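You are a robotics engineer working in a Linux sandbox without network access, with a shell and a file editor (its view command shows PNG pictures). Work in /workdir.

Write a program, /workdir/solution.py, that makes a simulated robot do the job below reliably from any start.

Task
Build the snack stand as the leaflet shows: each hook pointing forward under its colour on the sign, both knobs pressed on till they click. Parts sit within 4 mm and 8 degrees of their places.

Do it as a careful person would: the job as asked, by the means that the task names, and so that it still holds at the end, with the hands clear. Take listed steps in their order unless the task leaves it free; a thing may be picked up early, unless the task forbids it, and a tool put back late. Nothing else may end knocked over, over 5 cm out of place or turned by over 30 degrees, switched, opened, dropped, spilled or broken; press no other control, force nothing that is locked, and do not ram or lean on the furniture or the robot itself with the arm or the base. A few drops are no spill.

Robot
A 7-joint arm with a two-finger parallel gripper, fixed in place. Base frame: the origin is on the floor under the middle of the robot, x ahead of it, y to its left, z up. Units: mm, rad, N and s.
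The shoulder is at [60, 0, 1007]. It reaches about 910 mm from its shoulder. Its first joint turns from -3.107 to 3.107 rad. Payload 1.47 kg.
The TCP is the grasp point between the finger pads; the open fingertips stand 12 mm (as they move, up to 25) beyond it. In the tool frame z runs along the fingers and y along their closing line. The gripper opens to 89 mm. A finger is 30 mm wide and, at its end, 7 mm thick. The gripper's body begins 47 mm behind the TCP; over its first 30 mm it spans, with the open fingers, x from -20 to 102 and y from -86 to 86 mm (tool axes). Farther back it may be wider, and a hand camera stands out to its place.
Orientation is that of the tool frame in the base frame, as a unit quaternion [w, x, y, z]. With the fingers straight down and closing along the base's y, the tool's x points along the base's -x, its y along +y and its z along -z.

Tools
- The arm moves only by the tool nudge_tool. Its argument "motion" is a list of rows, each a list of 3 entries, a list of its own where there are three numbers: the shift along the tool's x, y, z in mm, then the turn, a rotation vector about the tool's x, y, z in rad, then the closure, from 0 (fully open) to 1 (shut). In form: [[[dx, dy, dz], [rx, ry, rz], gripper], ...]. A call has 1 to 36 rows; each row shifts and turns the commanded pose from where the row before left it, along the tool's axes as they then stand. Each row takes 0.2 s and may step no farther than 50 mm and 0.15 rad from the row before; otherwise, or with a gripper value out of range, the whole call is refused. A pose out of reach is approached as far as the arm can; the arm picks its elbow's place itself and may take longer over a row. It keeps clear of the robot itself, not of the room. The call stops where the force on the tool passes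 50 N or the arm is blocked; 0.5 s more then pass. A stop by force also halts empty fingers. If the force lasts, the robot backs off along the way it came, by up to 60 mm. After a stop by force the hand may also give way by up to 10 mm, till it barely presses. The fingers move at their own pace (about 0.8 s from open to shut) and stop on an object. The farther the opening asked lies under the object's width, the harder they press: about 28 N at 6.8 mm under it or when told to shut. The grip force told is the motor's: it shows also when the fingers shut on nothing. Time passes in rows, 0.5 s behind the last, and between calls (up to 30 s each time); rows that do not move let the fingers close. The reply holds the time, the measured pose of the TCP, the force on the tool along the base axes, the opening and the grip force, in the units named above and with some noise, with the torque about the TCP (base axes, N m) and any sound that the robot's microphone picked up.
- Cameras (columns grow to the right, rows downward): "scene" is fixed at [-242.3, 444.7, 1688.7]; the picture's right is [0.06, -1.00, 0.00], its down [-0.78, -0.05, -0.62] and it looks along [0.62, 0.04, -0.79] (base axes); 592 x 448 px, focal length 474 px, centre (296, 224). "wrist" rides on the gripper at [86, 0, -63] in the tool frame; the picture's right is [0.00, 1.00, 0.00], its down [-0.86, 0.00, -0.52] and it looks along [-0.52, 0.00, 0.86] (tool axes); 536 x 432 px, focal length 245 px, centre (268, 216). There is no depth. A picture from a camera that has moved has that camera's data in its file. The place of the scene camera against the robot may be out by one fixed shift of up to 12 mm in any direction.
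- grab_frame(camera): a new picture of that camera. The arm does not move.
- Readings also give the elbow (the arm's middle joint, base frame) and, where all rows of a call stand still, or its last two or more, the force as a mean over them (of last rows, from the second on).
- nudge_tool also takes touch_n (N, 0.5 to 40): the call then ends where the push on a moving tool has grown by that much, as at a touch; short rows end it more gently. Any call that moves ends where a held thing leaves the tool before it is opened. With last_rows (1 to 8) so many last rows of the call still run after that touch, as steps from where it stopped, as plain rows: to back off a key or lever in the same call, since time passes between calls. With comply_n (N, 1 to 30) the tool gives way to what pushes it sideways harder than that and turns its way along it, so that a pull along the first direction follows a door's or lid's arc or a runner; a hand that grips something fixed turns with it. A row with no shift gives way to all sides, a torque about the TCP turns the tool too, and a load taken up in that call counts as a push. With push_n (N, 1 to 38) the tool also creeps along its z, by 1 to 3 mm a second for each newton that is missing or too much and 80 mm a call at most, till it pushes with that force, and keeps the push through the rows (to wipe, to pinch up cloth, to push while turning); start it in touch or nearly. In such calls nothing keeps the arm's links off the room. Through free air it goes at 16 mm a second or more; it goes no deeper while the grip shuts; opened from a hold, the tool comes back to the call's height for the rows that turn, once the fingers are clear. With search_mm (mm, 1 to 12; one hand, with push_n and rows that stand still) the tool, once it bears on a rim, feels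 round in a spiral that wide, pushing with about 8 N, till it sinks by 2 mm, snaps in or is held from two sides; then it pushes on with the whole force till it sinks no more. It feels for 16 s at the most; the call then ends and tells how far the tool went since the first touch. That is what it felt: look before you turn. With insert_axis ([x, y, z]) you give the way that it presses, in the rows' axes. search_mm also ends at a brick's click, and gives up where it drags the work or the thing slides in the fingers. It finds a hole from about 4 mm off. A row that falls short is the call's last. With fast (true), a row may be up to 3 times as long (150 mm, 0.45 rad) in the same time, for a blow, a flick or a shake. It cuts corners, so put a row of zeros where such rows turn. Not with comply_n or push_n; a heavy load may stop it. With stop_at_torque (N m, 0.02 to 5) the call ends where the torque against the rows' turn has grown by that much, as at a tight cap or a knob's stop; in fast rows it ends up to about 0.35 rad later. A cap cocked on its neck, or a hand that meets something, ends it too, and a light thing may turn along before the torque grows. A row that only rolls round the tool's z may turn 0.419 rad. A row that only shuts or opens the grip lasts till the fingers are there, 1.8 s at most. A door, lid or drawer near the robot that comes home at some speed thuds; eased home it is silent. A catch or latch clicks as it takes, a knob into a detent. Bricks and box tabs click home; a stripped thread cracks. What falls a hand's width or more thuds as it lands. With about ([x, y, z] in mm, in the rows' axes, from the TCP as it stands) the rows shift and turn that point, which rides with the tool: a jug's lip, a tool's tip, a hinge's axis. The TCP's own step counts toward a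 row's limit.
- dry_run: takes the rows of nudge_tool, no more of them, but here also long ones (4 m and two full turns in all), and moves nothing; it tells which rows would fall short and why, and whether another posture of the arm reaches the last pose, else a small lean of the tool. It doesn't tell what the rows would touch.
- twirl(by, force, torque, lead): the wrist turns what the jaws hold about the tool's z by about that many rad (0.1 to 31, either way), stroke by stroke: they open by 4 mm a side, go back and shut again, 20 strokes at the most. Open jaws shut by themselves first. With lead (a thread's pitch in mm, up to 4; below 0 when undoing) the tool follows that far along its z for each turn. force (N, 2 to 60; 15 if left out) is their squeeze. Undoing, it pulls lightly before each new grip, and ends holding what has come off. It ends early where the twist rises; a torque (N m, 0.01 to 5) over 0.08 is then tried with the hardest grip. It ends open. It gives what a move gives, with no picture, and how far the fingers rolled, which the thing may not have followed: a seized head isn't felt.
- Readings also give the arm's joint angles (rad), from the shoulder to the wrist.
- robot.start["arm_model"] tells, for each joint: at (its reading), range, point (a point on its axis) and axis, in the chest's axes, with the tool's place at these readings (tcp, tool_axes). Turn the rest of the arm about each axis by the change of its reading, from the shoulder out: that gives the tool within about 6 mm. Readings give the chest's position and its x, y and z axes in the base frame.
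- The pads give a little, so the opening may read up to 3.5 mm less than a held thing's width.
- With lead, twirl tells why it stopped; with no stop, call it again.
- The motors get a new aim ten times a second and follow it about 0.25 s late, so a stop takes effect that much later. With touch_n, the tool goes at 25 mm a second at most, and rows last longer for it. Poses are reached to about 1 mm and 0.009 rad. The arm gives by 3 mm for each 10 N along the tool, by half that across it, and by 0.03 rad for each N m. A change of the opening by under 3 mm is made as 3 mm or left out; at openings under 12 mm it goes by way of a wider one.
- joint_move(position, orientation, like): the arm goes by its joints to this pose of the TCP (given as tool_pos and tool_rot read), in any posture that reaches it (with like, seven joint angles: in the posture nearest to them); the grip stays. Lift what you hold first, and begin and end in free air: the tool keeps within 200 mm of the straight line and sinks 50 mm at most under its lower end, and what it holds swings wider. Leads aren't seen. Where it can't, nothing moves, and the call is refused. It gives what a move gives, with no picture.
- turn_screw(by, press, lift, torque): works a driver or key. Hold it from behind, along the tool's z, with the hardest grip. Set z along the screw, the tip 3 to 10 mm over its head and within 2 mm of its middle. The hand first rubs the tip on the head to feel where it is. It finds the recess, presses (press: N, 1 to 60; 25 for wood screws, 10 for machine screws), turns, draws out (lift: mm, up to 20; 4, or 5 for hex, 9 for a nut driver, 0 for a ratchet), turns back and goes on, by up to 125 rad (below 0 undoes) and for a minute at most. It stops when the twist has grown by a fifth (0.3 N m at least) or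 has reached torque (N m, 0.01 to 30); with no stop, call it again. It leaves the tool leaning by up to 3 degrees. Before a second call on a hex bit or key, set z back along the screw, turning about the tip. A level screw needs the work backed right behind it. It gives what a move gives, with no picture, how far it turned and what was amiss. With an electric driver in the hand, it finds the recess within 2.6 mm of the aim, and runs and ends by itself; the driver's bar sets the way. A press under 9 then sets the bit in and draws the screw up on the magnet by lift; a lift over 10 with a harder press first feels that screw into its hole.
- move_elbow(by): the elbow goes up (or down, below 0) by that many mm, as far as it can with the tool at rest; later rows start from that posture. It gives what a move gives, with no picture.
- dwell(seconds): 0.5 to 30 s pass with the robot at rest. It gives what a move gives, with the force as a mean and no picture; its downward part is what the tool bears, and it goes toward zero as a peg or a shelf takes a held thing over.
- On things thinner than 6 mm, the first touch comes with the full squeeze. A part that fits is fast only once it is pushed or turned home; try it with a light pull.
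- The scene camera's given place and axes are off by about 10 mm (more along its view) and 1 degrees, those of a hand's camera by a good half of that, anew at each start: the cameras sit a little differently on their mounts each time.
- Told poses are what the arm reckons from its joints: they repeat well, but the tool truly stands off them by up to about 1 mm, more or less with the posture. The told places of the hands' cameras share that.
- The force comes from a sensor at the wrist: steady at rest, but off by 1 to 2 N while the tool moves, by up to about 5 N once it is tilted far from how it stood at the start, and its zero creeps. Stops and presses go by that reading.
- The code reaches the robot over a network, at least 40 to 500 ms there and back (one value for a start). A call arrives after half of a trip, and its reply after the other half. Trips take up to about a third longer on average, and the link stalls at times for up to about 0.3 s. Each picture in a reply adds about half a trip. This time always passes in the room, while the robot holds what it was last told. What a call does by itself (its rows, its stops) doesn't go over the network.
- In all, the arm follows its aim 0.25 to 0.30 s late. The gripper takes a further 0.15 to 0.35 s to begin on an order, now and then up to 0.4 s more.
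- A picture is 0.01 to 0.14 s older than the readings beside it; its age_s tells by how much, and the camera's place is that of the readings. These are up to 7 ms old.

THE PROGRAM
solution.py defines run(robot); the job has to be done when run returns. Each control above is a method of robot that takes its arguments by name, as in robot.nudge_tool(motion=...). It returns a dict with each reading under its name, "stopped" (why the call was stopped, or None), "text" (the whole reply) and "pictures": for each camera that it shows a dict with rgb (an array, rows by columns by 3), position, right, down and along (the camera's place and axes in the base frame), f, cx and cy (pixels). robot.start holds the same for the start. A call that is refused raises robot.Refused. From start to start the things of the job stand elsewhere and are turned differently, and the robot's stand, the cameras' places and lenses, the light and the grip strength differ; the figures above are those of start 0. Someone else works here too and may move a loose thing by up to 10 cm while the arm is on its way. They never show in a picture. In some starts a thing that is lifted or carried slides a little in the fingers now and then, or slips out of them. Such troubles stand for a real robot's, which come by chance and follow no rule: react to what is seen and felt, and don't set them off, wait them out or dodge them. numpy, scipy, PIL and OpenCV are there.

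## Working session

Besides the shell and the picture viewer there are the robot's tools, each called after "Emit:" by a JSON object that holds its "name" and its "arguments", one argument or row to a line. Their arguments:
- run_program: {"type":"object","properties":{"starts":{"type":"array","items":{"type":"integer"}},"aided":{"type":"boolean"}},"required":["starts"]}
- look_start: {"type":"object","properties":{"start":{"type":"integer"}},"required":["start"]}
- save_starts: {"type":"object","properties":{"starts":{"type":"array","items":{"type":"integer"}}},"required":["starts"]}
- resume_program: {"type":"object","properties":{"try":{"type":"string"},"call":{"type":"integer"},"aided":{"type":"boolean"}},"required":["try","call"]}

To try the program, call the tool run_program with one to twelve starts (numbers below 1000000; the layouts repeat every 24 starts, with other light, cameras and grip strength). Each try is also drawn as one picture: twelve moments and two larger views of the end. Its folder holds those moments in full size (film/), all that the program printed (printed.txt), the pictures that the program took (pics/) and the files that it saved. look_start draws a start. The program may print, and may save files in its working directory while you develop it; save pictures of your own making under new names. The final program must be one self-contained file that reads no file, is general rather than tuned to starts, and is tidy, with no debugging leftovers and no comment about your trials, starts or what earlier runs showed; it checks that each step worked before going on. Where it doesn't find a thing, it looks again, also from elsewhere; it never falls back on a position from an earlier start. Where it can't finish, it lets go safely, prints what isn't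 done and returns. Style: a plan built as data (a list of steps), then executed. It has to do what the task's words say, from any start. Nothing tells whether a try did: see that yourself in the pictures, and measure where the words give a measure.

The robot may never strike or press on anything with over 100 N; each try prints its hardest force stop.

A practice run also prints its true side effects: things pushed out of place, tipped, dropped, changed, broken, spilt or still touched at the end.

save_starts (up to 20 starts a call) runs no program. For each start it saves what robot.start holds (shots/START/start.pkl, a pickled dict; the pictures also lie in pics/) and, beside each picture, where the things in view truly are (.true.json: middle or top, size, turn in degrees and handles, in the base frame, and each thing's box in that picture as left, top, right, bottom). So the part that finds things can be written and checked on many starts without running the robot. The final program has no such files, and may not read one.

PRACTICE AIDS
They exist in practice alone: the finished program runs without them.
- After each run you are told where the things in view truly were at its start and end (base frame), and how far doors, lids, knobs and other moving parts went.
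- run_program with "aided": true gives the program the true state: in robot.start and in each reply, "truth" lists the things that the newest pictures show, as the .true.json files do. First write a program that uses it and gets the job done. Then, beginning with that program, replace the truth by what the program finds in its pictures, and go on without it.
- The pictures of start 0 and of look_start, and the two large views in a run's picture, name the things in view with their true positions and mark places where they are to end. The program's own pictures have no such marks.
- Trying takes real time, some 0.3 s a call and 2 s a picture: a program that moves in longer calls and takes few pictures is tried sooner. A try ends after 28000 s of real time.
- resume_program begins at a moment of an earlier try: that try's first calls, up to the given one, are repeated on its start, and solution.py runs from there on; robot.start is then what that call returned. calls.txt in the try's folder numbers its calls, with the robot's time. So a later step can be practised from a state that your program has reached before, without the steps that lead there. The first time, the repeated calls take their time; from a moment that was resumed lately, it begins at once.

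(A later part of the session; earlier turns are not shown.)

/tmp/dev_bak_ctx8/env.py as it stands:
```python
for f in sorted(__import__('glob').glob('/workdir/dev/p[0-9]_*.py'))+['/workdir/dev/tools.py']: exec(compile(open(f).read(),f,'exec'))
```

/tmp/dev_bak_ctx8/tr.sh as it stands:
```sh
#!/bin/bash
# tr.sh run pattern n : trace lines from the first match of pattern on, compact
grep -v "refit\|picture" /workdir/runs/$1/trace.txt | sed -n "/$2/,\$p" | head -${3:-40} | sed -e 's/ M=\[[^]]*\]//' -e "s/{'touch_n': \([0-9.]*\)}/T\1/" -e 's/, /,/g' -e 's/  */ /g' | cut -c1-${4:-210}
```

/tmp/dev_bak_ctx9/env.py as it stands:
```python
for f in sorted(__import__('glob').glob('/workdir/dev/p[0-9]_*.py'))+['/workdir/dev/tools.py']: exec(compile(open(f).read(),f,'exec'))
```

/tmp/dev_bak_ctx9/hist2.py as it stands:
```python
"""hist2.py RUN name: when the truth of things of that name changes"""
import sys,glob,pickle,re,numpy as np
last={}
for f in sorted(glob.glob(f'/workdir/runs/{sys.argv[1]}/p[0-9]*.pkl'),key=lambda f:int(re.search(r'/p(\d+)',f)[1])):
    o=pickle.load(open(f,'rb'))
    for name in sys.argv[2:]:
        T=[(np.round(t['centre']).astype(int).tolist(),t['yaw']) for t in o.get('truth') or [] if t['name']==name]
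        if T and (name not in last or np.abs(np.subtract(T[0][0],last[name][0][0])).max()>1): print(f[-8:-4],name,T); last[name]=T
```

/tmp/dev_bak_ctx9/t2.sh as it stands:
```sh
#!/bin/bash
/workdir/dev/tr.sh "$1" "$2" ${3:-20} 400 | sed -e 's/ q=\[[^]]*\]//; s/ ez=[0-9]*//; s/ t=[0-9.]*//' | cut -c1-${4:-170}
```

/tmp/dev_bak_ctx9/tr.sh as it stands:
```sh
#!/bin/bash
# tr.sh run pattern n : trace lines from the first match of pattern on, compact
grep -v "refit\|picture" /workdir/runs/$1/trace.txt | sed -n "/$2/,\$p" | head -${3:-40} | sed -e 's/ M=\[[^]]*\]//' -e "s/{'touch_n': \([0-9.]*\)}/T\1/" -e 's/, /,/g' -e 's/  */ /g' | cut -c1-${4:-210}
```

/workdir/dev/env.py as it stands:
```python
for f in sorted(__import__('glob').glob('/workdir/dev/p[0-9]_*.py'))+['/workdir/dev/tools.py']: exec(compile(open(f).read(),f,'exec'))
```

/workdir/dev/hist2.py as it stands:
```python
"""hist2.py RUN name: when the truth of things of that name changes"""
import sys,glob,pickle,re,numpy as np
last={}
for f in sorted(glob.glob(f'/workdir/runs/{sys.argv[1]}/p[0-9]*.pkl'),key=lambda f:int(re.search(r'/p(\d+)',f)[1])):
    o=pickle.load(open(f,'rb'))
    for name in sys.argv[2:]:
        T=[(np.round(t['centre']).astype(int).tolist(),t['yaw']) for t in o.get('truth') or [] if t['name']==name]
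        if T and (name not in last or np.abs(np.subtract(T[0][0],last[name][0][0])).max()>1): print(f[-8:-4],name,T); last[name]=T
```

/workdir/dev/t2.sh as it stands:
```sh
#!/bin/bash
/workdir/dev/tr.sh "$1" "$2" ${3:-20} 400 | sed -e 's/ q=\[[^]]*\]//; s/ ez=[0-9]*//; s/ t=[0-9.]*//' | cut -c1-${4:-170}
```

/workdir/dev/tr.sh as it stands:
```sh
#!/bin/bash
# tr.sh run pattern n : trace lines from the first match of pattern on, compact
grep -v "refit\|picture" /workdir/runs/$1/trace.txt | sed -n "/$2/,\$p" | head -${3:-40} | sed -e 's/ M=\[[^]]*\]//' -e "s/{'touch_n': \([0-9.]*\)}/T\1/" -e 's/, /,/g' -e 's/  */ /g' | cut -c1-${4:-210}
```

Emit:
{"name": "run_program", "arguments": {
  "starts": [56,57,58,59,60,61,62,63],
  "aided": true
}}

```text
start 56: the program ran to its end; ended at 2141 s after 951 calls; force stops 0; side effects: none; picture: runs/033_start56/film.png
truly, at the start (base frame, mm): stand post middle [562.0, 350.0, 880.0], turned -45.0 degrees; stand post middle [626.0, 286.0, 880.0], turned -45.0 degrees; packet hook middle [565.0, 155.0, 778.0], turned -45.0 degrees; packet hook middle [452.0, 268.0, 778.0], turned -45.0 degrees; packet hook middle [508.0, 211.0, 778.0], turned -45.0 degrees; hook rail middle [68.0, 583.0, 760.0], turned -72.0 degrees; snack sign middle [156.0, 686.0, 784.0], turned -45.0 degrees; end knob middle [345.0, 320.0, 760.0], turned 62.0 degrees; end knob middle [368.0, 274.0, 760.0], turned 49.0 degrees; grey work board middle [322.0, 435.0, 761.0], turned -45.0 degrees; stand foot middle [362.0, 476.0, 768.0], turned -45.0 degrees
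truly, at the end (base frame, mm): stand post middle [304.0, 594.0, 886.0], turned -12.0 degrees; stand post middle [481.0, 417.0, 886.0], turned -171.0 degrees; packet hook middle [305.0, 529.0, 932.0], turned -45.0 degrees; packet hook middle [360.0, 473.0, 932.0], turned -45.0 degrees; packet hook middle [414.0, 418.0, 932.0], turned -45.0 degrees; hook rail middle [393.0, 505.0, 926.0], turned -45.0 degrees; snack sign middle [392.0, 506.0, 972.0], turned -45.0 degrees; end knob middle [347.0, 319.0, 761.0], turned -27.0 degrees; end knob middle [106.0, 152.0, 60.0], turned -129.0 degrees; grey work board middle [322.0, 435.0, 761.0], turned -45.0 degrees; stand foot middle [363.0, 476.0, 768.0], turned -45.0 degrees
truly, parts that move: left curtain slides from 0 (shut) to 806 (open) mm: 644.6 at the start, 644.6 to 644.6 on the way, 644.6 at the end
fit the right post: INJECTED drop
fit the rail: INJECTED drop
fit the left hook: stopped in row 16: the held thing left the tool; the commanded pose is now the measured one
fit the left hook: INJECTED drop
fit the left hook: no clear way for the arm
fit the middle hook: INJECTED drop
fit the middle hook: the hook is not where it was
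fit the middle hook: no clear way for the arm
fit the sign: INJECTED drop
fit the left knob: INJECTED drop
fit the left knob: a knob is not found
fit the left knob: a knob is not found
not done: fit the left knob, press the left knob on, fit the right knob, press the right knob on, check the stand

start 57: the program ran to its end; ended at 1316 s after 659 calls; force stops 0; side effects: none; picture: runs/033_start57/film.png
truly, at the start (base frame, mm): stand post middle [633.0, 350.0, 880.0], turned -45.0 degrees; stand post middle [696.0, 287.0, 880.0], turned -45.0 degrees; packet hook middle [636.0, 155.0, 778.0], turned -45.0 degrees; packet hook middle [523.0, 268.0, 778.0], turned -45.0 degrees; packet hook middle [579.0, 212.0, 778.0], turned -45.0 degrees; hook rail middle [123.0, 679.0, 760.0], turned -33.0 degrees; snack sign middle [226.0, 686.0, 784.0], turned -45.0 degrees; end knob middle [196.0, 436.0, 760.0], turned -165.0 degrees; end knob middle [349.0, 282.0, 760.0], turned -117.0 degrees; grey work board middle [392.0, 435.0, 761.0], turned -45.0 degrees; stand foot middle [433.0, 476.0, 768.0], turned -45.0 degrees
truly, at the end (base frame, mm): stand post middle [375.0, 594.0, 886.0], turned -15.0 degrees; stand post middle [551.0, 417.0, 886.0], turned -31.0 degrees; packet hook middle [375.0, 529.0, 931.0], turned -45.0 degrees; packet hook middle [430.0, 474.0, 932.0], turned -45.0 degrees; packet hook middle [485.0, 418.0, 931.0], turned -45.0 degrees; hook rail middle [463.0, 506.0, 926.0], turned -45.0 degrees; snack sign middle [463.0, 506.0, 972.0], turned -45.0 degrees; end knob middle [551.0, 417.0, 1022.0], turned -154.0 degrees; end knob middle [374.0, 594.0, 1022.0], turned -165.0 degrees; grey work board middle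 [392.0, 435.0, 761.0], turned -45.0 degrees; stand foot middle [433.0, 476.0, 768.0], turned -45.0 degrees
truly, parts that move: left curtain slides from 0 (shut) to 806 (open) mm: 644.6 at the start, 644.6 to 644.6 on the way, 644.6 at the end
fit the rail: INJECTED drop
fit the left hook: INJECTED drop
fit the right hook: INJECTED drop
fit the sign: INJECTED drop
fit the left knob: INJECTED drop
the stand is built

start 58: the program ran to its end; ended at 1420 s after 369 calls; force stops 0; side effects: stand rail on the floor; picture: runs/033_start58/film.png
truly, at the start (base frame, mm): stand post middle [668.0, 315.0, 880.0], turned -45.0 degrees; stand post middle [732.0, 251.0, 880.0], turned -45.0 degrees; packet hook middle [671.0, 120.0, 778.0], turned -45.0 degrees; packet hook middle [558.0, 233.0, 778.0], turned -45.0 degrees; packet hook middle [614.0, 176.0, 778.0], turned -45.0 degrees; hook rail middle [110.0, 565.0, 760.0], turned 155.0 degrees; snack sign middle [262.0, 651.0, 784.0], turned -45.0 degrees; end knob middle [435.0, 320.0, 760.0], turned -31.0 degrees; end knob middle [273.0, 385.0, 760.0], turned 115.0 degrees
truly, at the end (base frame, mm): stand post middle [410.0, 559.0, 886.0], turned 161.0 degrees; stand post middle [587.0, 382.0, 886.0], turned -29.0 degrees; packet hook middle [671.0, 120.0, 778.0], turned -45.0 degrees; packet hook middle [558.0, 233.0, 778.0], turned -45.0 degrees; packet hook middle [614.0, 176.0, 778.0], turned -45.0 degrees; snack sign middle [262.0, 651.0, 784.0], turned -45.0 degrees; end knob middle [436.0, 322.0, 761.0], turned 42.0 degrees; end knob middle [275.0, 386.0, 761.0], turned 42.0 degrees; grey work board middle [428.0, 400.0, 761.0], turned -45.0 degrees; stand foot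 middle [468.0, 440.0, 768.0], turned -45.0 degrees
truly, parts that move: left curtain slides from 0 (shut) to 806 (open) mm: 644.6 at the start, 644.6 to 644.6 on the way, 644.6 at the end
fit the left post: INJECTED drop
fit the rail: INJECTED drop
fit the rail: a rail is not found
fit the rail: a rail is not found
not done: fit the rail, fit the left hook, fit the middle hook, fit the right hook, check the hooks, fit the sign, fit the left knob, press the left knob on, fit the right knob, press the right knob on, check the stand

start 59: the program ran to its end; ended at 1953 s after 788 calls; force stops 0; side effects: stand knob on the floor; picture: runs/033_start59/film.png
truly, at the start (base frame, mm): stand post middle [668.0, 315.0, 880.0], turned -45.0 degrees; stand post middle [732.0, 251.0, 880.0], turned -45.0 degrees; packet hook middle [671.0, 120.0, 778.0], turned -45.0 degrees; packet hook middle [558.0, 233.0, 778.0], turned -45.0 degrees; packet hook middle [615.0, 176.0, 778.0], turned -45.0 degrees; hook rail middle [87.0, 555.0, 760.0], turned -52.0 degrees; snack sign middle [262.0, 651.0, 784.0], turned -45.0 degrees; end knob middle [490.0, 180.0, 760.0], turned -65.0 degrees; end knob middle [556.0, 172.0, 760.0], turned -31.0 degrees
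truly, at the end (base frame, mm): stand post middle [410.0, 559.0, 886.0], turned -14.0 degrees; stand post middle [587.0, 382.0, 886.0], turned -27.0 degrees; packet hook middle [411.0, 492.0, 931.0], turned -45.0 degrees; packet hook middle [464.0, 439.0, 931.0], turned -45.0 degrees; packet hook middle [521.0, 382.0, 931.0], turned -45.0 degrees; hook rail middle [498.0, 470.0, 926.0], turned -45.0 degrees; snack sign middle [499.0, 471.0, 972.0], turned -45.0 degrees; end knob middle [186.0, 468.0, 12.0], turned 12.0 degrees; end knob middle [410.0, 559.0, 1022.0], turned -121.0 degrees; grey work board middle [428.0, 400.0, 761.0], turned -45.0 degrees; stand foot middle [468.0, 440.0, 768.0], turned -45.0 degrees
truly, parts that move: left curtain slides from 0 (shut) to 806 (open) mm: 644.6 at the start, 644.6 to 644.6 on the way, 644.6 at the end
fit the rail: INJECTED drop
fit the left hook: INJECTED drop
fit the middle hook: INJECTED drop
fit the sign: INJECTED drop
fit the right knob: the knob is not where it was
fit the right knob: a knob is not found
fit the right knob: a knob is not found
not done: fit the right knob, press the right knob on, check the stand

start 60: the program ran to its end; ended at 1627 s after 742 calls; force stops 0; side effects: none; picture: runs/033_start60/film.png
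truly, at the start (base frame, mm): stand post middle [595.0, -250.0, 880.0], turned -90.0 degrees; stand post middle [595.0, -340.0, 880.0], turned -90.0 degrees; packet hook middle [459.0, -390.0, 778.0], turned -90.0 degrees; packet hook middle [459.0, -230.0, 778.0], turned -90.0 degrees; packet hook middle [459.0, -310.0, 778.0], turned -90.0 degrees; hook rail middle [360.0, 303.0, 760.0], turned -105.0 degrees; snack sign middle [545.0, 275.0, 784.0], turned -90.0 degrees; end knob middle [333.0, 97.0, 760.0], turned -107.0 degrees; end knob middle [352.0, -61.0, 760.0], turned 161.0 degrees
truly, at the end (base frame, mm): stand post middle [585.0, 105.0, 886.0], turned -63.0 degrees; stand post middle [585.0, -145.0, 886.0], turned -91.0 degrees; packet hook middle [539.0, 57.0, 932.0], turned -90.0 degrees; packet hook middle [539.0, -20.0, 932.0], turned -90.0 degrees; packet hook middle [539.0, -99.0, 933.0], turned -90.0 degrees; hook rail middle [585.0, -21.0, 926.0], turned 90.0 degrees; snack sign middle [586.0, -20.0, 972.0], turned -90.0 degrees; end knob middle [585.0, -145.0, 1022.0], turned -78.0 degrees; end knob middle [585.0, 105.0, 1022.0], turned 176.0 degrees; grey work board middle [485.0, -20.0, 761.0], turned -90.0 degrees; stand foot middle [543.0, -20.0, 768.0], turned -90.0 degrees
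truly, parts that move: left curtain slides from 0 (shut) to 806 (open) mm: 644.6 at the start, 644.6 to 644.6 on the way, 644.6 at the end
fit the right post: INJECTED drop
fit the rail: INJECTED drop
fit the left hook: INJECTED drop
fit the middle hook: INJECTED drop
fit the middle hook: stopped in row 8: the held thing left the tool; the commanded pose is now the measured one
fit the middle hook: stopped in row 1: the held thing left the tool; the commanded pose is now the measured one
fit the middle hook: the hook is not where it was
fit the sign: INJECTED drop
fit the right knob: INJECTED drop
the stand is built

start 61: the program ran to its end; ended at 1714 s after 659 calls; force stops 0; side effects: none; picture: runs/033_start61/film.png
truly, at the start (base frame, mm): stand post middle [668.0, 315.0, 880.0], turned -45.0 degrees; stand post middle [732.0, 251.0, 880.0], turned -45.0 degrees; packet hook middle [671.0, 120.0, 778.0], turned -45.0 degrees; packet hook middle [558.0, 233.0, 778.0], turned -45.0 degrees; packet hook middle [615.0, 176.0, 778.0], turned -45.0 degrees; hook rail middle [193.0, 629.0, 760.0], turned 143.0 degrees; snack sign middle [262.0, 651.0, 784.0], turned -45.0 degrees; end knob middle [438.0, 237.0, 760.0], turned 140.0 degrees; end knob middle [457.0, 188.0, 760.0], turned 38.0 degrees
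truly, at the end (base frame, mm): stand post middle [412.0, 559.0, 886.0], turned 56.0 degrees; stand post middle [588.0, 382.0, 886.0], turned -148.0 degrees; packet hook middle [428.0, 479.0, 932.0], turned -45.0 degrees; packet hook middle [473.0, 433.0, 932.0], turned -45.0 degrees; packet hook middle [528.0, 378.0, 932.0], turned -45.0 degrees; hook rail middle [500.0, 471.0, 926.0], turned 135.0 degrees; snack sign middle [500.0, 471.0, 972.0], turned 135.0 degrees; end knob middle [440.0, 239.0, 761.0], turned 52.0 degrees; end knob middle [456.0, 190.0, 761.0], turned 128.0 degrees; grey work board middle [428.0, 400.0, 761.0], turned -45.0 degrees; stand foot middle [470.0, 441.0, 768.0], turned -45.0 degrees
truly, parts that move: left curtain slides from 0 (shut) to 806 (open) mm: 644.6 at the start, 644.6 to 644.6 on the way, 644.6 at the end
fit the left post: INJECTED drop
fit the right post: INJECTED drop
fit the rail: INJECTED drop
fit the sign: INJECTED drop
fit the sign: the arm fell short
check the hooks: stopped in row 8: the held thing left the tool; the commanded pose is now the measured one
check the hooks: the left hook is not seen in its place
fit the left hook: the fingers met something on the way to the hook
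fit the left hook: the fingers met something on the way to the hook
fit the left hook: no clear way for the arm
fit the left hook: the fingers met something on the way to the hook
fit the left hook: the fingers met something on the way to the hook
fit the left hook: the fingers met something on the way to the hook
not done: fit the left hook, check the hooks, fit the sign, fit the left knob, press the left knob on, fit the right knob, press the right knob on, check the stand

start 62: the program ran to its end; ended at 1637 s after 725 calls; force stops 0; side effects: none; picture: runs/033_start62/film.png
truly, at the start (base frame, mm): stand post middle [704.0, 279.0, 880.0], turned -45.0 degrees; stand post middle [767.0, 216.0, 880.0], turned -45.0 degrees; packet hook middle [706.0, 84.0, 778.0], turned -45.0 degrees; packet hook middle [593.0, 197.0, 778.0], turned -45.0 degrees; packet hook middle [650.0, 141.0, 778.0], turned -45.0 degrees; hook rail middle [197.0, 629.0, 760.0], turned -55.0 degrees; snack sign middle [297.0, 615.0, 784.0], turned -45.0 degrees; end knob middle [448.0, 159.0, 760.0], turned 153.0 degrees; end knob middle [282.0, 394.0, 760.0], turned 163.0 degrees; grey work board middle [463.0, 364.0, 761.0], turned -45.0 degrees; stand foot middle [504.0, 405.0, 768.0], turned -45.0 degrees
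truly, at the end (base frame, mm): stand post middle [442.0, 520.0, 887.0], turned -13.0 degrees; stand post middle [623.0, 347.0, 886.0], turned -164.0 degrees; packet hook middle [451.0, 446.0, 932.0], turned -43.0 degrees; packet hook middle [502.0, 397.0, 930.0], turned -44.0 degrees; packet hook middle [556.0, 346.0, 930.0], turned -44.0 degrees; hook rail middle [532.0, 433.0, 926.0], turned 136.0 degrees; snack sign middle [390.0, 462.0, 858.0], turned 22.0 degrees; end knob middle [409.0, 311.0, 761.0], turned 45.0 degrees; end knob middle [282.0, 397.0, 761.0], turned 75.0 degrees; grey work board middle [463.0, 364.0, 761.0], turned -45.0 degrees; stand foot middle [504.0, 405.0, 768.0], turned -45.0 degrees
truly, parts that move: left curtain slides from 0 (shut) to 806 (open) mm: 644.6 at the start, 644.6 to 644.6 on the way, 644.6 at the end
fit the right post: INJECTED drop
fit the rail: INJECTED drop
fit the left hook: INJECTED drop
fit the middle hook: INJECTED drop
fit the right hook: INJECTED drop
fit the sign: INJECTED drop
check the hooks: the left hook is not seen in its place
fit the left hook: the hook is not where it was
fit the left hook: the hook is not where it was
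fit the left hook: no grip on the hook
fit the left hook: no grip on the hook
fit the left hook: no grip on the hook
not done: fit the left hook, check the hooks, fit the sign, fit the left knob, press the left knob on, fit the right knob, press the right knob on, check the stand

start 63: the program ran to its end; ended at 731 s after 275 calls; force stops 0; side effects: none; picture: runs/033_start63/film.png
truly, at the start (base frame, mm): stand post middle [633.0, 279.0, 880.0], turned -45.0 degrees; stand post middle [696.0, 216.0, 880.0], turned -45.0 degrees; packet hook middle [636.0, 84.0, 778.0], turned -45.0 degrees; packet hook middle [523.0, 197.0, 778.0], turned -45.0 degrees; packet hook middle [579.0, 141.0, 778.0], turned -45.0 degrees; hook rail middle [130.0, 542.0, 760.0], turned -25.0 degrees; snack sign middle [226.0, 615.0, 784.0], turned -45.0 degrees; end knob middle [350.0, 265.0, 760.0], turned -105.0 degrees; end knob middle [223.0, 374.0, 760.0], turned -80.0 degrees; grey work board middle [392.0, 364.0, 761.0], turned -45.0 degrees; stand foot middle [433.0, 405.0, 768.0], turned -45.0 degrees
truly, at the end (base frame, mm): stand post middle [375.0, 523.0, 886.0], turned -26.0 degrees; stand post middle [552.0, 347.0, 886.0], turned -44.0 degrees; packet hook middle [636.0, 84.0, 778.0], turned -45.0 degrees; packet hook middle [523.0, 197.0, 778.0], turned -45.0 degrees; packet hook middle [579.0, 141.0, 778.0], turned -45.0 degrees; hook rail middle [188.0, 474.0, 759.0], turned 12.0 degrees; snack sign middle [226.0, 615.0, 784.0], turned -45.0 degrees; end knob middle [352.0, 264.0, 761.0], turned -16.0 degrees; end knob middle [225.0, 374.0, 761.0], turned 6.0 degrees; grey work board middle [392.0, 364.0, 761.0], turned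 -45.0 degrees; stand foot middle [433.0, 405.0, 768.0], turned -45.0 degrees
truly, parts that move: left curtain slides from 0 (shut) to 806 (open) mm: 644.6 at the start, 644.6 to 644.6 on the way, 644.6 at the end
fit the left post: INJECTED drop
fit the right post: INJECTED drop
fit the rail: INJECTED drop
fit the rail: no grip on the rail
fit the rail: no grip on the rail
fit the rail: no grip on the rail
fit the rail: no grip on the rail
fit the rail: no grip on the rail
fit the rail: no grip on the rail
not done: fit the rail, fit the left hook, fit the middle hook, fit the right hook, check the hooks, fit the sign, fit the left knob, press the left knob on, fit the right knob, press the right knob on, check the stand
```

```bash
cd /workdir/dev; ./t2.sh 033_start59 "===== fit the right knob" 48 200
```

```text
===== fit the right knob call 569 cpu 129
 #570 nudge1 p=[386.7,358.1,1108.6] F=[-0.1,0.4,0.6] o=88.9/0.0
 #571 nudge15 p=[480.9,185.2,826.1] F=[0.2,0.5,0.4] o=88.9/0.0
 #573 joint0 p=[481.0,185.1,826.8] F=[0.0,0.4,0.4] o=88.9/0.1
 #574 nudge20 p=[489.5,168.4,824.2] F=[0.0,0.4,0.4] o=88.9/0.0
 #576 nudge7 p=[373.2,109.8,835.7] F=[-0.2,0.4,0.6] o=88.9/0.0
 #578 nudge30 p=[341.5,172.2,818.0] F=[0.1,0.4,0.5] o=88.9/0.1
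 #580 joint0 p=[341.6,172.2,818.4] F=[0.0,0.3,0.5] o=88.9/0.0
 #581 nudge6 p=[502.5,93.1,815.7] F=[-0.6,0.2,0.4] o=88.9/0.1
 #583 nudge10 p=[447.7,100.6,834.0] F=[-0.1,0.2,0.6] o=88.9/0.0
IDENT knob False [211.1,8.7,24.8] [1732,-1781,717] [] | est-true [336.4,-100.6,-258.2] true [-126.0,99.0,273.0] yaw -121.0 tilt 0
fit the right knob: the knob is not where it was
HOME twist 0.2
 #585 nudge13 p=[384.6,359.5,1107.9] F=[0.0,0.4,0.4] o=88.9/0.1
 #587 joint0 p=[384.8,360.0,1108.1] F=[-0.1,0.4,0.4] o=88.9/0.1
 #588 nudge15 p=[482.3,186.5,824.7] F=[-0.1,0.2,0.9] o=88.9/0.1
 #590 nudge25 p=[494.0,169.5,825.2] F=[0.1,0.2,0.6] o=88.9/0.1
 #592 nudge6 p=[342.8,165.1,815.0] F=[0.0,0.3,0.6] o=88.9/0.0
 #594 nudge30 p=[303.2,222.7,833.3] F=[0.0,0.3,0.8] o=88.9/0.0
IDENT knob False [296.0,-157.3,9.2] [1156,-1242,1156] [] | est-true [420.6,-270.8,-263.8] true [-126.0,99.0,273.0] yaw -121.0 tilt 0
HOME twist 0.9
 #596 joint0 p=[303.0,222.6,833.8] F=[-0.2,0.0,0.6] o=88.9/0.2
 #597 joint0 p=[302.9,222.7,834.2] F=[-0.1,0.2,0.7] o=88.9/0.0
 #598 nudge18 p=[385.3,357.8,1109.6] F=[0.2,0.2,0.6] o=88.9/0.0
 #599 nudge11 p=[240.9,568.1,917.2] F=[-0.1,0.5,0.3] o=88.9/0.0
 #601 nudge11 p=[324.9,289.1,930.5] F=[-0.3,0.0,0.4] o=88.9/0.0
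 #603 nudge16 p=[641.7,136.9,916.6] F=[-0.1,0.2,0.8] o=88.9/0.1
 #605 nudge19 p=[310.3,552.6,1022.6] F=[0.1,0.2,0.6] o=88.9/0.1
 #607 nudge1 p=[310.7,554.5,1051.3] F=[0.0,0.1,0.8] o=88.9/0.0
 #608 nudge36 T5 p=[626.9,390.7,1081.2] F=[-0.1,0.2,0.6] o=88.9/0.2
 #609 nudge3 T5 p=[652.0,376.4,1084.2] F=[-0.2,0.3,0.7] o=88.9/0.1
 #610 nudge3 p=[651.8,375.3,1014.2] F=[-0.2,0.3,0.7] o=88.9/0.1
 #612 nudge3 p=[651.6,375.6,1084.5] F=[-0.3,0.4,1.3] o=88.9/0.0
 #613 nudge16 p=[545.1,25.5,819.6] F=[-0.2,0.3,0.8] o=88.9/0.1
 #615 nudge20 p=[545.4,8.3,819.5] F=[0.0,0.3,0.9] o=88.9/0.1
 #617 nudge6 p=[430.0,-35.1,835.8] F=[-0.1,0.4,0.7] o=88.9/0.1
 #619 nudge31 p=[428.3,36.3,817.5] F=[0.0,0.2,0.5] o=88.9/0.0
IDENT knob False [255.9,-257.2,2.2] [1938,-500,1938] [] | est-true [393.7,-363.4,-270.8] true [-126.0,99.0,273.0] yaw -121.0 tilt 0
HOME twist 0.1
 #621 nudge23 p=[384.9,360.0,1108.8] F=[-0.2,0.1,0.6] o=88.9/0.1
 #622 nudge10 p=[182.9,521.4,1008.5] F=[-0.1,0.4,0.5] o=88.9/0.0
 #624 joint0 p=[182.4,521.3,1008.2] F=[-0.1,0.4,0.7] o=88.9/0.2
 #625 nudge14 p=[457.6,231.7,897.0] F=[0.3,0.6,0.4] o=88.9/0.1
 #626 joint0 p=[457.8,232.5,897.1] F=[0.0,0.5,0.7] o=88.9/0.0
 #627 nudge2 p=[482.7,257.8,896.4] F=[-0.2,0.5,0.8] o=88.9/0.1
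 #629 nudge12 p=[569.1,33.5,896.6] F=[0.0,0.4,0.3] o=88.9/0.0
 #631 joint0 p=[569.6,33.8,897.0] F=[-0.2,0.3,0.8] o=88.9/0.0
 #632 nudge17 p=[312.5,452.1,849.8] F=[-0.1,0.1,0.5] o=88.9/0.0
```

```bash
cd /workdir/dev; python3 hist2.py 033_start59 "end knob" | cut -c1-200 | tail -20; grep -n -E "=====|PICK|^fit" ../runs/033_start59/trace.txt | cut -c1-150 | tail -22
```

```text
p001 end knob [([490, 180, 760], -65.0), ([556, 172, 760], -31.0)]
p080 end knob [([492, 181, 760], 24.0), ([557, 174, 760], 57.0)]
p299 end knob [([186, 468, 12], 12.0), ([556, 171, 761], -106.0)]
747:PICK hook cost 1.1 (0, 0, -4) spot [0.0, 0.0, 12.0] tilt 0.06 -> 0.00 goal [-0.0, 100.0, 199.5] [0, 0, 0]
759:fit the middle hook: INJECTED drop
839:===== fit the middle hook call 308 cpu 82
847:PICK hook cost 13.0 (-5, 0, -4) spot [7.0, 0.0, 15.0] tilt 0.55 -> 1.05 goal [-0.0, -123.9, 34.7] [0, 125, 3139]
885:PICK hook cost 0.7 (0, 0, -4) spot [0.0, 0.0, 12.0] tilt 0.01 -> 0.00 goal [-0.0, 100.0, 199.5] [0, 0, 0]
919:===== fit the right hook call 365 cpu 91
928:PICK hook cost 1.1 (0, 0, -4) spot [0.0, 0.0, 12.0] tilt 0.03 -> 0.00 goal [78.0, 100.0, 199.5] [0, 0, 0]
964:===== check the hooks call 396 cpu 95
975:===== fit the sign call 402 cpu 96
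990:PICK sign cost 1.7 (-45, 0, 35) spot [0.0, 0.0, 8.0] tilt 0.26 -> 0.26 goal [-0.0, 100.0, 187.5] [0, 0, 0]
1005:fit the sign: INJECTED drop
1070:===== check the hooks call 442 cpu 113
1081:===== fit the sign call 448 cpu 115
1096:PICK sign cost 11.5 (45, 0, 44) spot [-11.0, 0.0, 17.0] tilt 0.00 -> 1.57 goal [-0.0, 100.0, 212.5] [0, 0, 3142]
1142:PICK sign cost 3.1 (45, 0, 35) spot [-7.0, 0.0, 8.0] tilt 0.52 -> 0.52 goal [-0.0, 100.0, 187.5] [0, 0, 0]
1188:===== fit the left knob call 522 cpu 125
1195:PICK knob cost 2.8 (0, 0, 18.5) spot [-7.0, 0.0, 15.0] tilt 0.00 -> 1.57 goal [-125.0, 100.0, 257.5] [0, 0, -1309]
1234:===== press the left knob on call 556 cpu 128
1249:===== fit the right knob call 569 cpu 129
1458:fit the right knob: the knob is not where it was
2280:fit the right knob: a knob is not found
2966:fit the right knob: a knob is not found
```

```bash
cd /workdir/dev; cat t_drops.py; ./t2.sh 033_start58 "PICK rail" 18 150; ./t2.sh 033_start56 "===== fit the left knob" 26 150 | tail -16
```

```text
exec(open('/workdir/dev/env.py').read())
import re
for d in sorted(sum([glob.glob(f'/workdir/runs/{r}_*') for r in sys.argv[1:]],[])):
    try: L=open(d+'/trace.txt').read().splitlines()
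    except: continue
    B=true_board(int(d.split('start')[1])); kind=None; wait=False; t0=0; p0=None
    for l in L:
        if l.startswith('PICK'): kind=l.split()[1]; t0=None
        m=re.match(r'  #(\d+) .* t=([\d.]+) p=\[([^]]*)\].* o=([\d.]+)/([\d.]+)',l)
        if m and t0 is None and float(m.group(5))>15 and float(m.group(4))>1: t0=float(m.group(2)); p0=apply(inverse(B),eval(m.group(3))).round()
        if m and 'left the tool' in l:
            print('\n',d[14:],m.group(1),kind,'from',p0,'after %.1f s'%(float(m.group(2))-t0),'at',apply(inverse(B),eval(m.group(3))).round(),end=' '); wait=True
        if wait and l.startswith('IDENT '+kind+' True'): print('->',l.split(' true ')[1],end=''); wait=False
PICK rail cost 2.9 (-45,0,16) spot [-0.0,0.0,16.0] tilt 0.26 -> 0.26 goal [-0.0,100.0,165.5] [0,0,3142]
 #171 nudge1 p=[91.2,605.6,909.0] F=[-0.2,-0.4,0.3] o=36.4/0.0
 #172 joint0 p=[91.4,606.0,909.2] F=[-0.1,-0.3,0.3] o=36.4/0.0
 #173 nudge8 p=[84.0,576.4,823.6] F=[-0.1,-0.2,0.0] o=36.4/0.0
 #175 nudge1 p=[84.5,576.6,824.4] F=[-0.1,-0.3,0.2] o=36.4/0.0
 #176 nudge12 T4 p=[73.9,582.3,779.7] F=[-0.2,-0.5,0.1] o=36.4/0.1
 #177 nudge1 p=[74.0,582.1,779.8] F=[-0.1,-1.1,1.2] o=7.9/28.0
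 #178 nudge12 T12 p=[73.2,582.0,838.4] F=[-0.1,-0.1,-1.2] o=7.9/28.3
 #179 nudge18 p=[241.5,485.0,938.6] F=[0.0,-0.2,0.2] o=38.4/0.0 heard: thud,thud
 #180 nudge1 p=[241.4,485.0,938.5] F=[-0.1,-0.2,0.2] o=0.0/20.1
fit the rail: INJECTED drop
HOME twist 0.0
 #181 nudge26 T8 p=[385.7,355.6,1108.6] F=[-0.1,-0.2,0.1] o=0.0/20.3
 #183 nudge1 p=[385.6,355.8,1108.6] F=[-0.1,-0.3,0.1] o=88.8/0.0
 #184 nudge1 T8 p=[386.6,357.0,1108.6] F=[-0.2,-0.3,0.2] o=88.8/0.1
 #186 nudge16 T8 p=[266.3,449.3,1108.4] F=[-0.1,-0.2,0.2] o=88.8/0.0
 #188 nudge17 T8 p=[407.0,378.8,1159.1] F=[-0.1,-0.2,0.1] o=88.8/0.1
 #190 nudge17 T8 p=[479.0,236.8,1108.5] F=[0.0,-0.2,0.0] o=88.8/0.0
 #711 nudge1 p=[361.1,263.7,820.0] F=[0.7,1.1,0.3] o=50.8/0.1
 #712 nudge12 T4 p=[361.4,263.2,776.2] F=[0.4,1.1,0.3] o=50.8/0.1
 #713 nudge1 p=[361.7,263.1,776.5] F=[0.5,1.0,0.3] o=22.5/28.2
 #714 nudge10 T12 p=[361.3,263.0,825.4] F=[0.7,1.1,0.2] o=22.5/27.9
 #715 nudge5 p=[361.0,263.4,955.4] F=[0.8,1.2,0.2] o=22.5/27.5
 #716 nudge11 p=[325.0,361.7,989.7] F=[0.7,1.0,0.2] o=52.5/0.1 heard: thud
 #717 nudge1 p=[325.0,361.7,989.7] F=[0.6,1.0,0.3] o=0.0/22.5 heard: thud
fit the left knob: INJECTED drop
HOME twist 0.6
 #718 nudge10 p=[278.6,391.4,1109.8] F=[0.9,1.0,0.3] o=0.0/23.2 heard: thud
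 #720 nudge1 p=[278.4,391.3,1109.4] F=[0.8,1.0,0.3] o=88.8/0.2
 #721 nudge10 p=[258.9,386.9,833.7] F=[1.0,1.1,0.5] o=88.8/0.1
 #723 joint0 p=[259.1,387.4,833.8] F=[0.5,1.2,0.4] o=88.8/0.0
 #724 nudge1 p=[243.3,370.3,834.0] F=[0.4,0.9,0.3] o=88.8/0.1
 #725 nudge21 p=[332.1,282.3,833.3] F=[0.8,1.0,0.2] o=88.8/0.0
 #726 nudge1 p=[351.9,301.0,833.9] F=[0.6,1.3,0.2] o=88.8/0.0
```

```bash
cd /workdir; ls; ls dev; wc -l dev/p*.py
```

```text
bak
dev
old
pics
runs
shots
solution.py
start0
v
build.sh
debug.py
env.py
exp1.py
exp2.py
hist2.py
inject.py
mkresume.py
mont.py
moves.py
only_stock.py
only_survey.py
p0_geom.py
p1_shape.py
p2_parts.py
p3_vision.py
p4_scan.py
p5_plan.py
p6_arm.py
p7_job.py
t2.sh
t_detour.py
t_dims.py
t_drops.py
t_edge.py
t_fall.py
t_fall2.py
t_flip.py
t_held.py
t_held2.py
t_ident.py
t_ident_show.py
t_lean.py
t_lean2.py
t_plan.py
t_slide.py
t_slide_show.py
t_tint.py
tools.py
tr.sh
trace.py
vpics.py
vstate.py
   113 dev/p0_geom.py
   162 dev/p1_shape.py
   105 dev/p2_parts.py
   245 dev/p3_vision.py
   143 dev/p4_scan.py
   424 dev/p5_plan.py
   127 dev/p6_arm.py
   767 dev/p7_job.py
  2086 total
```

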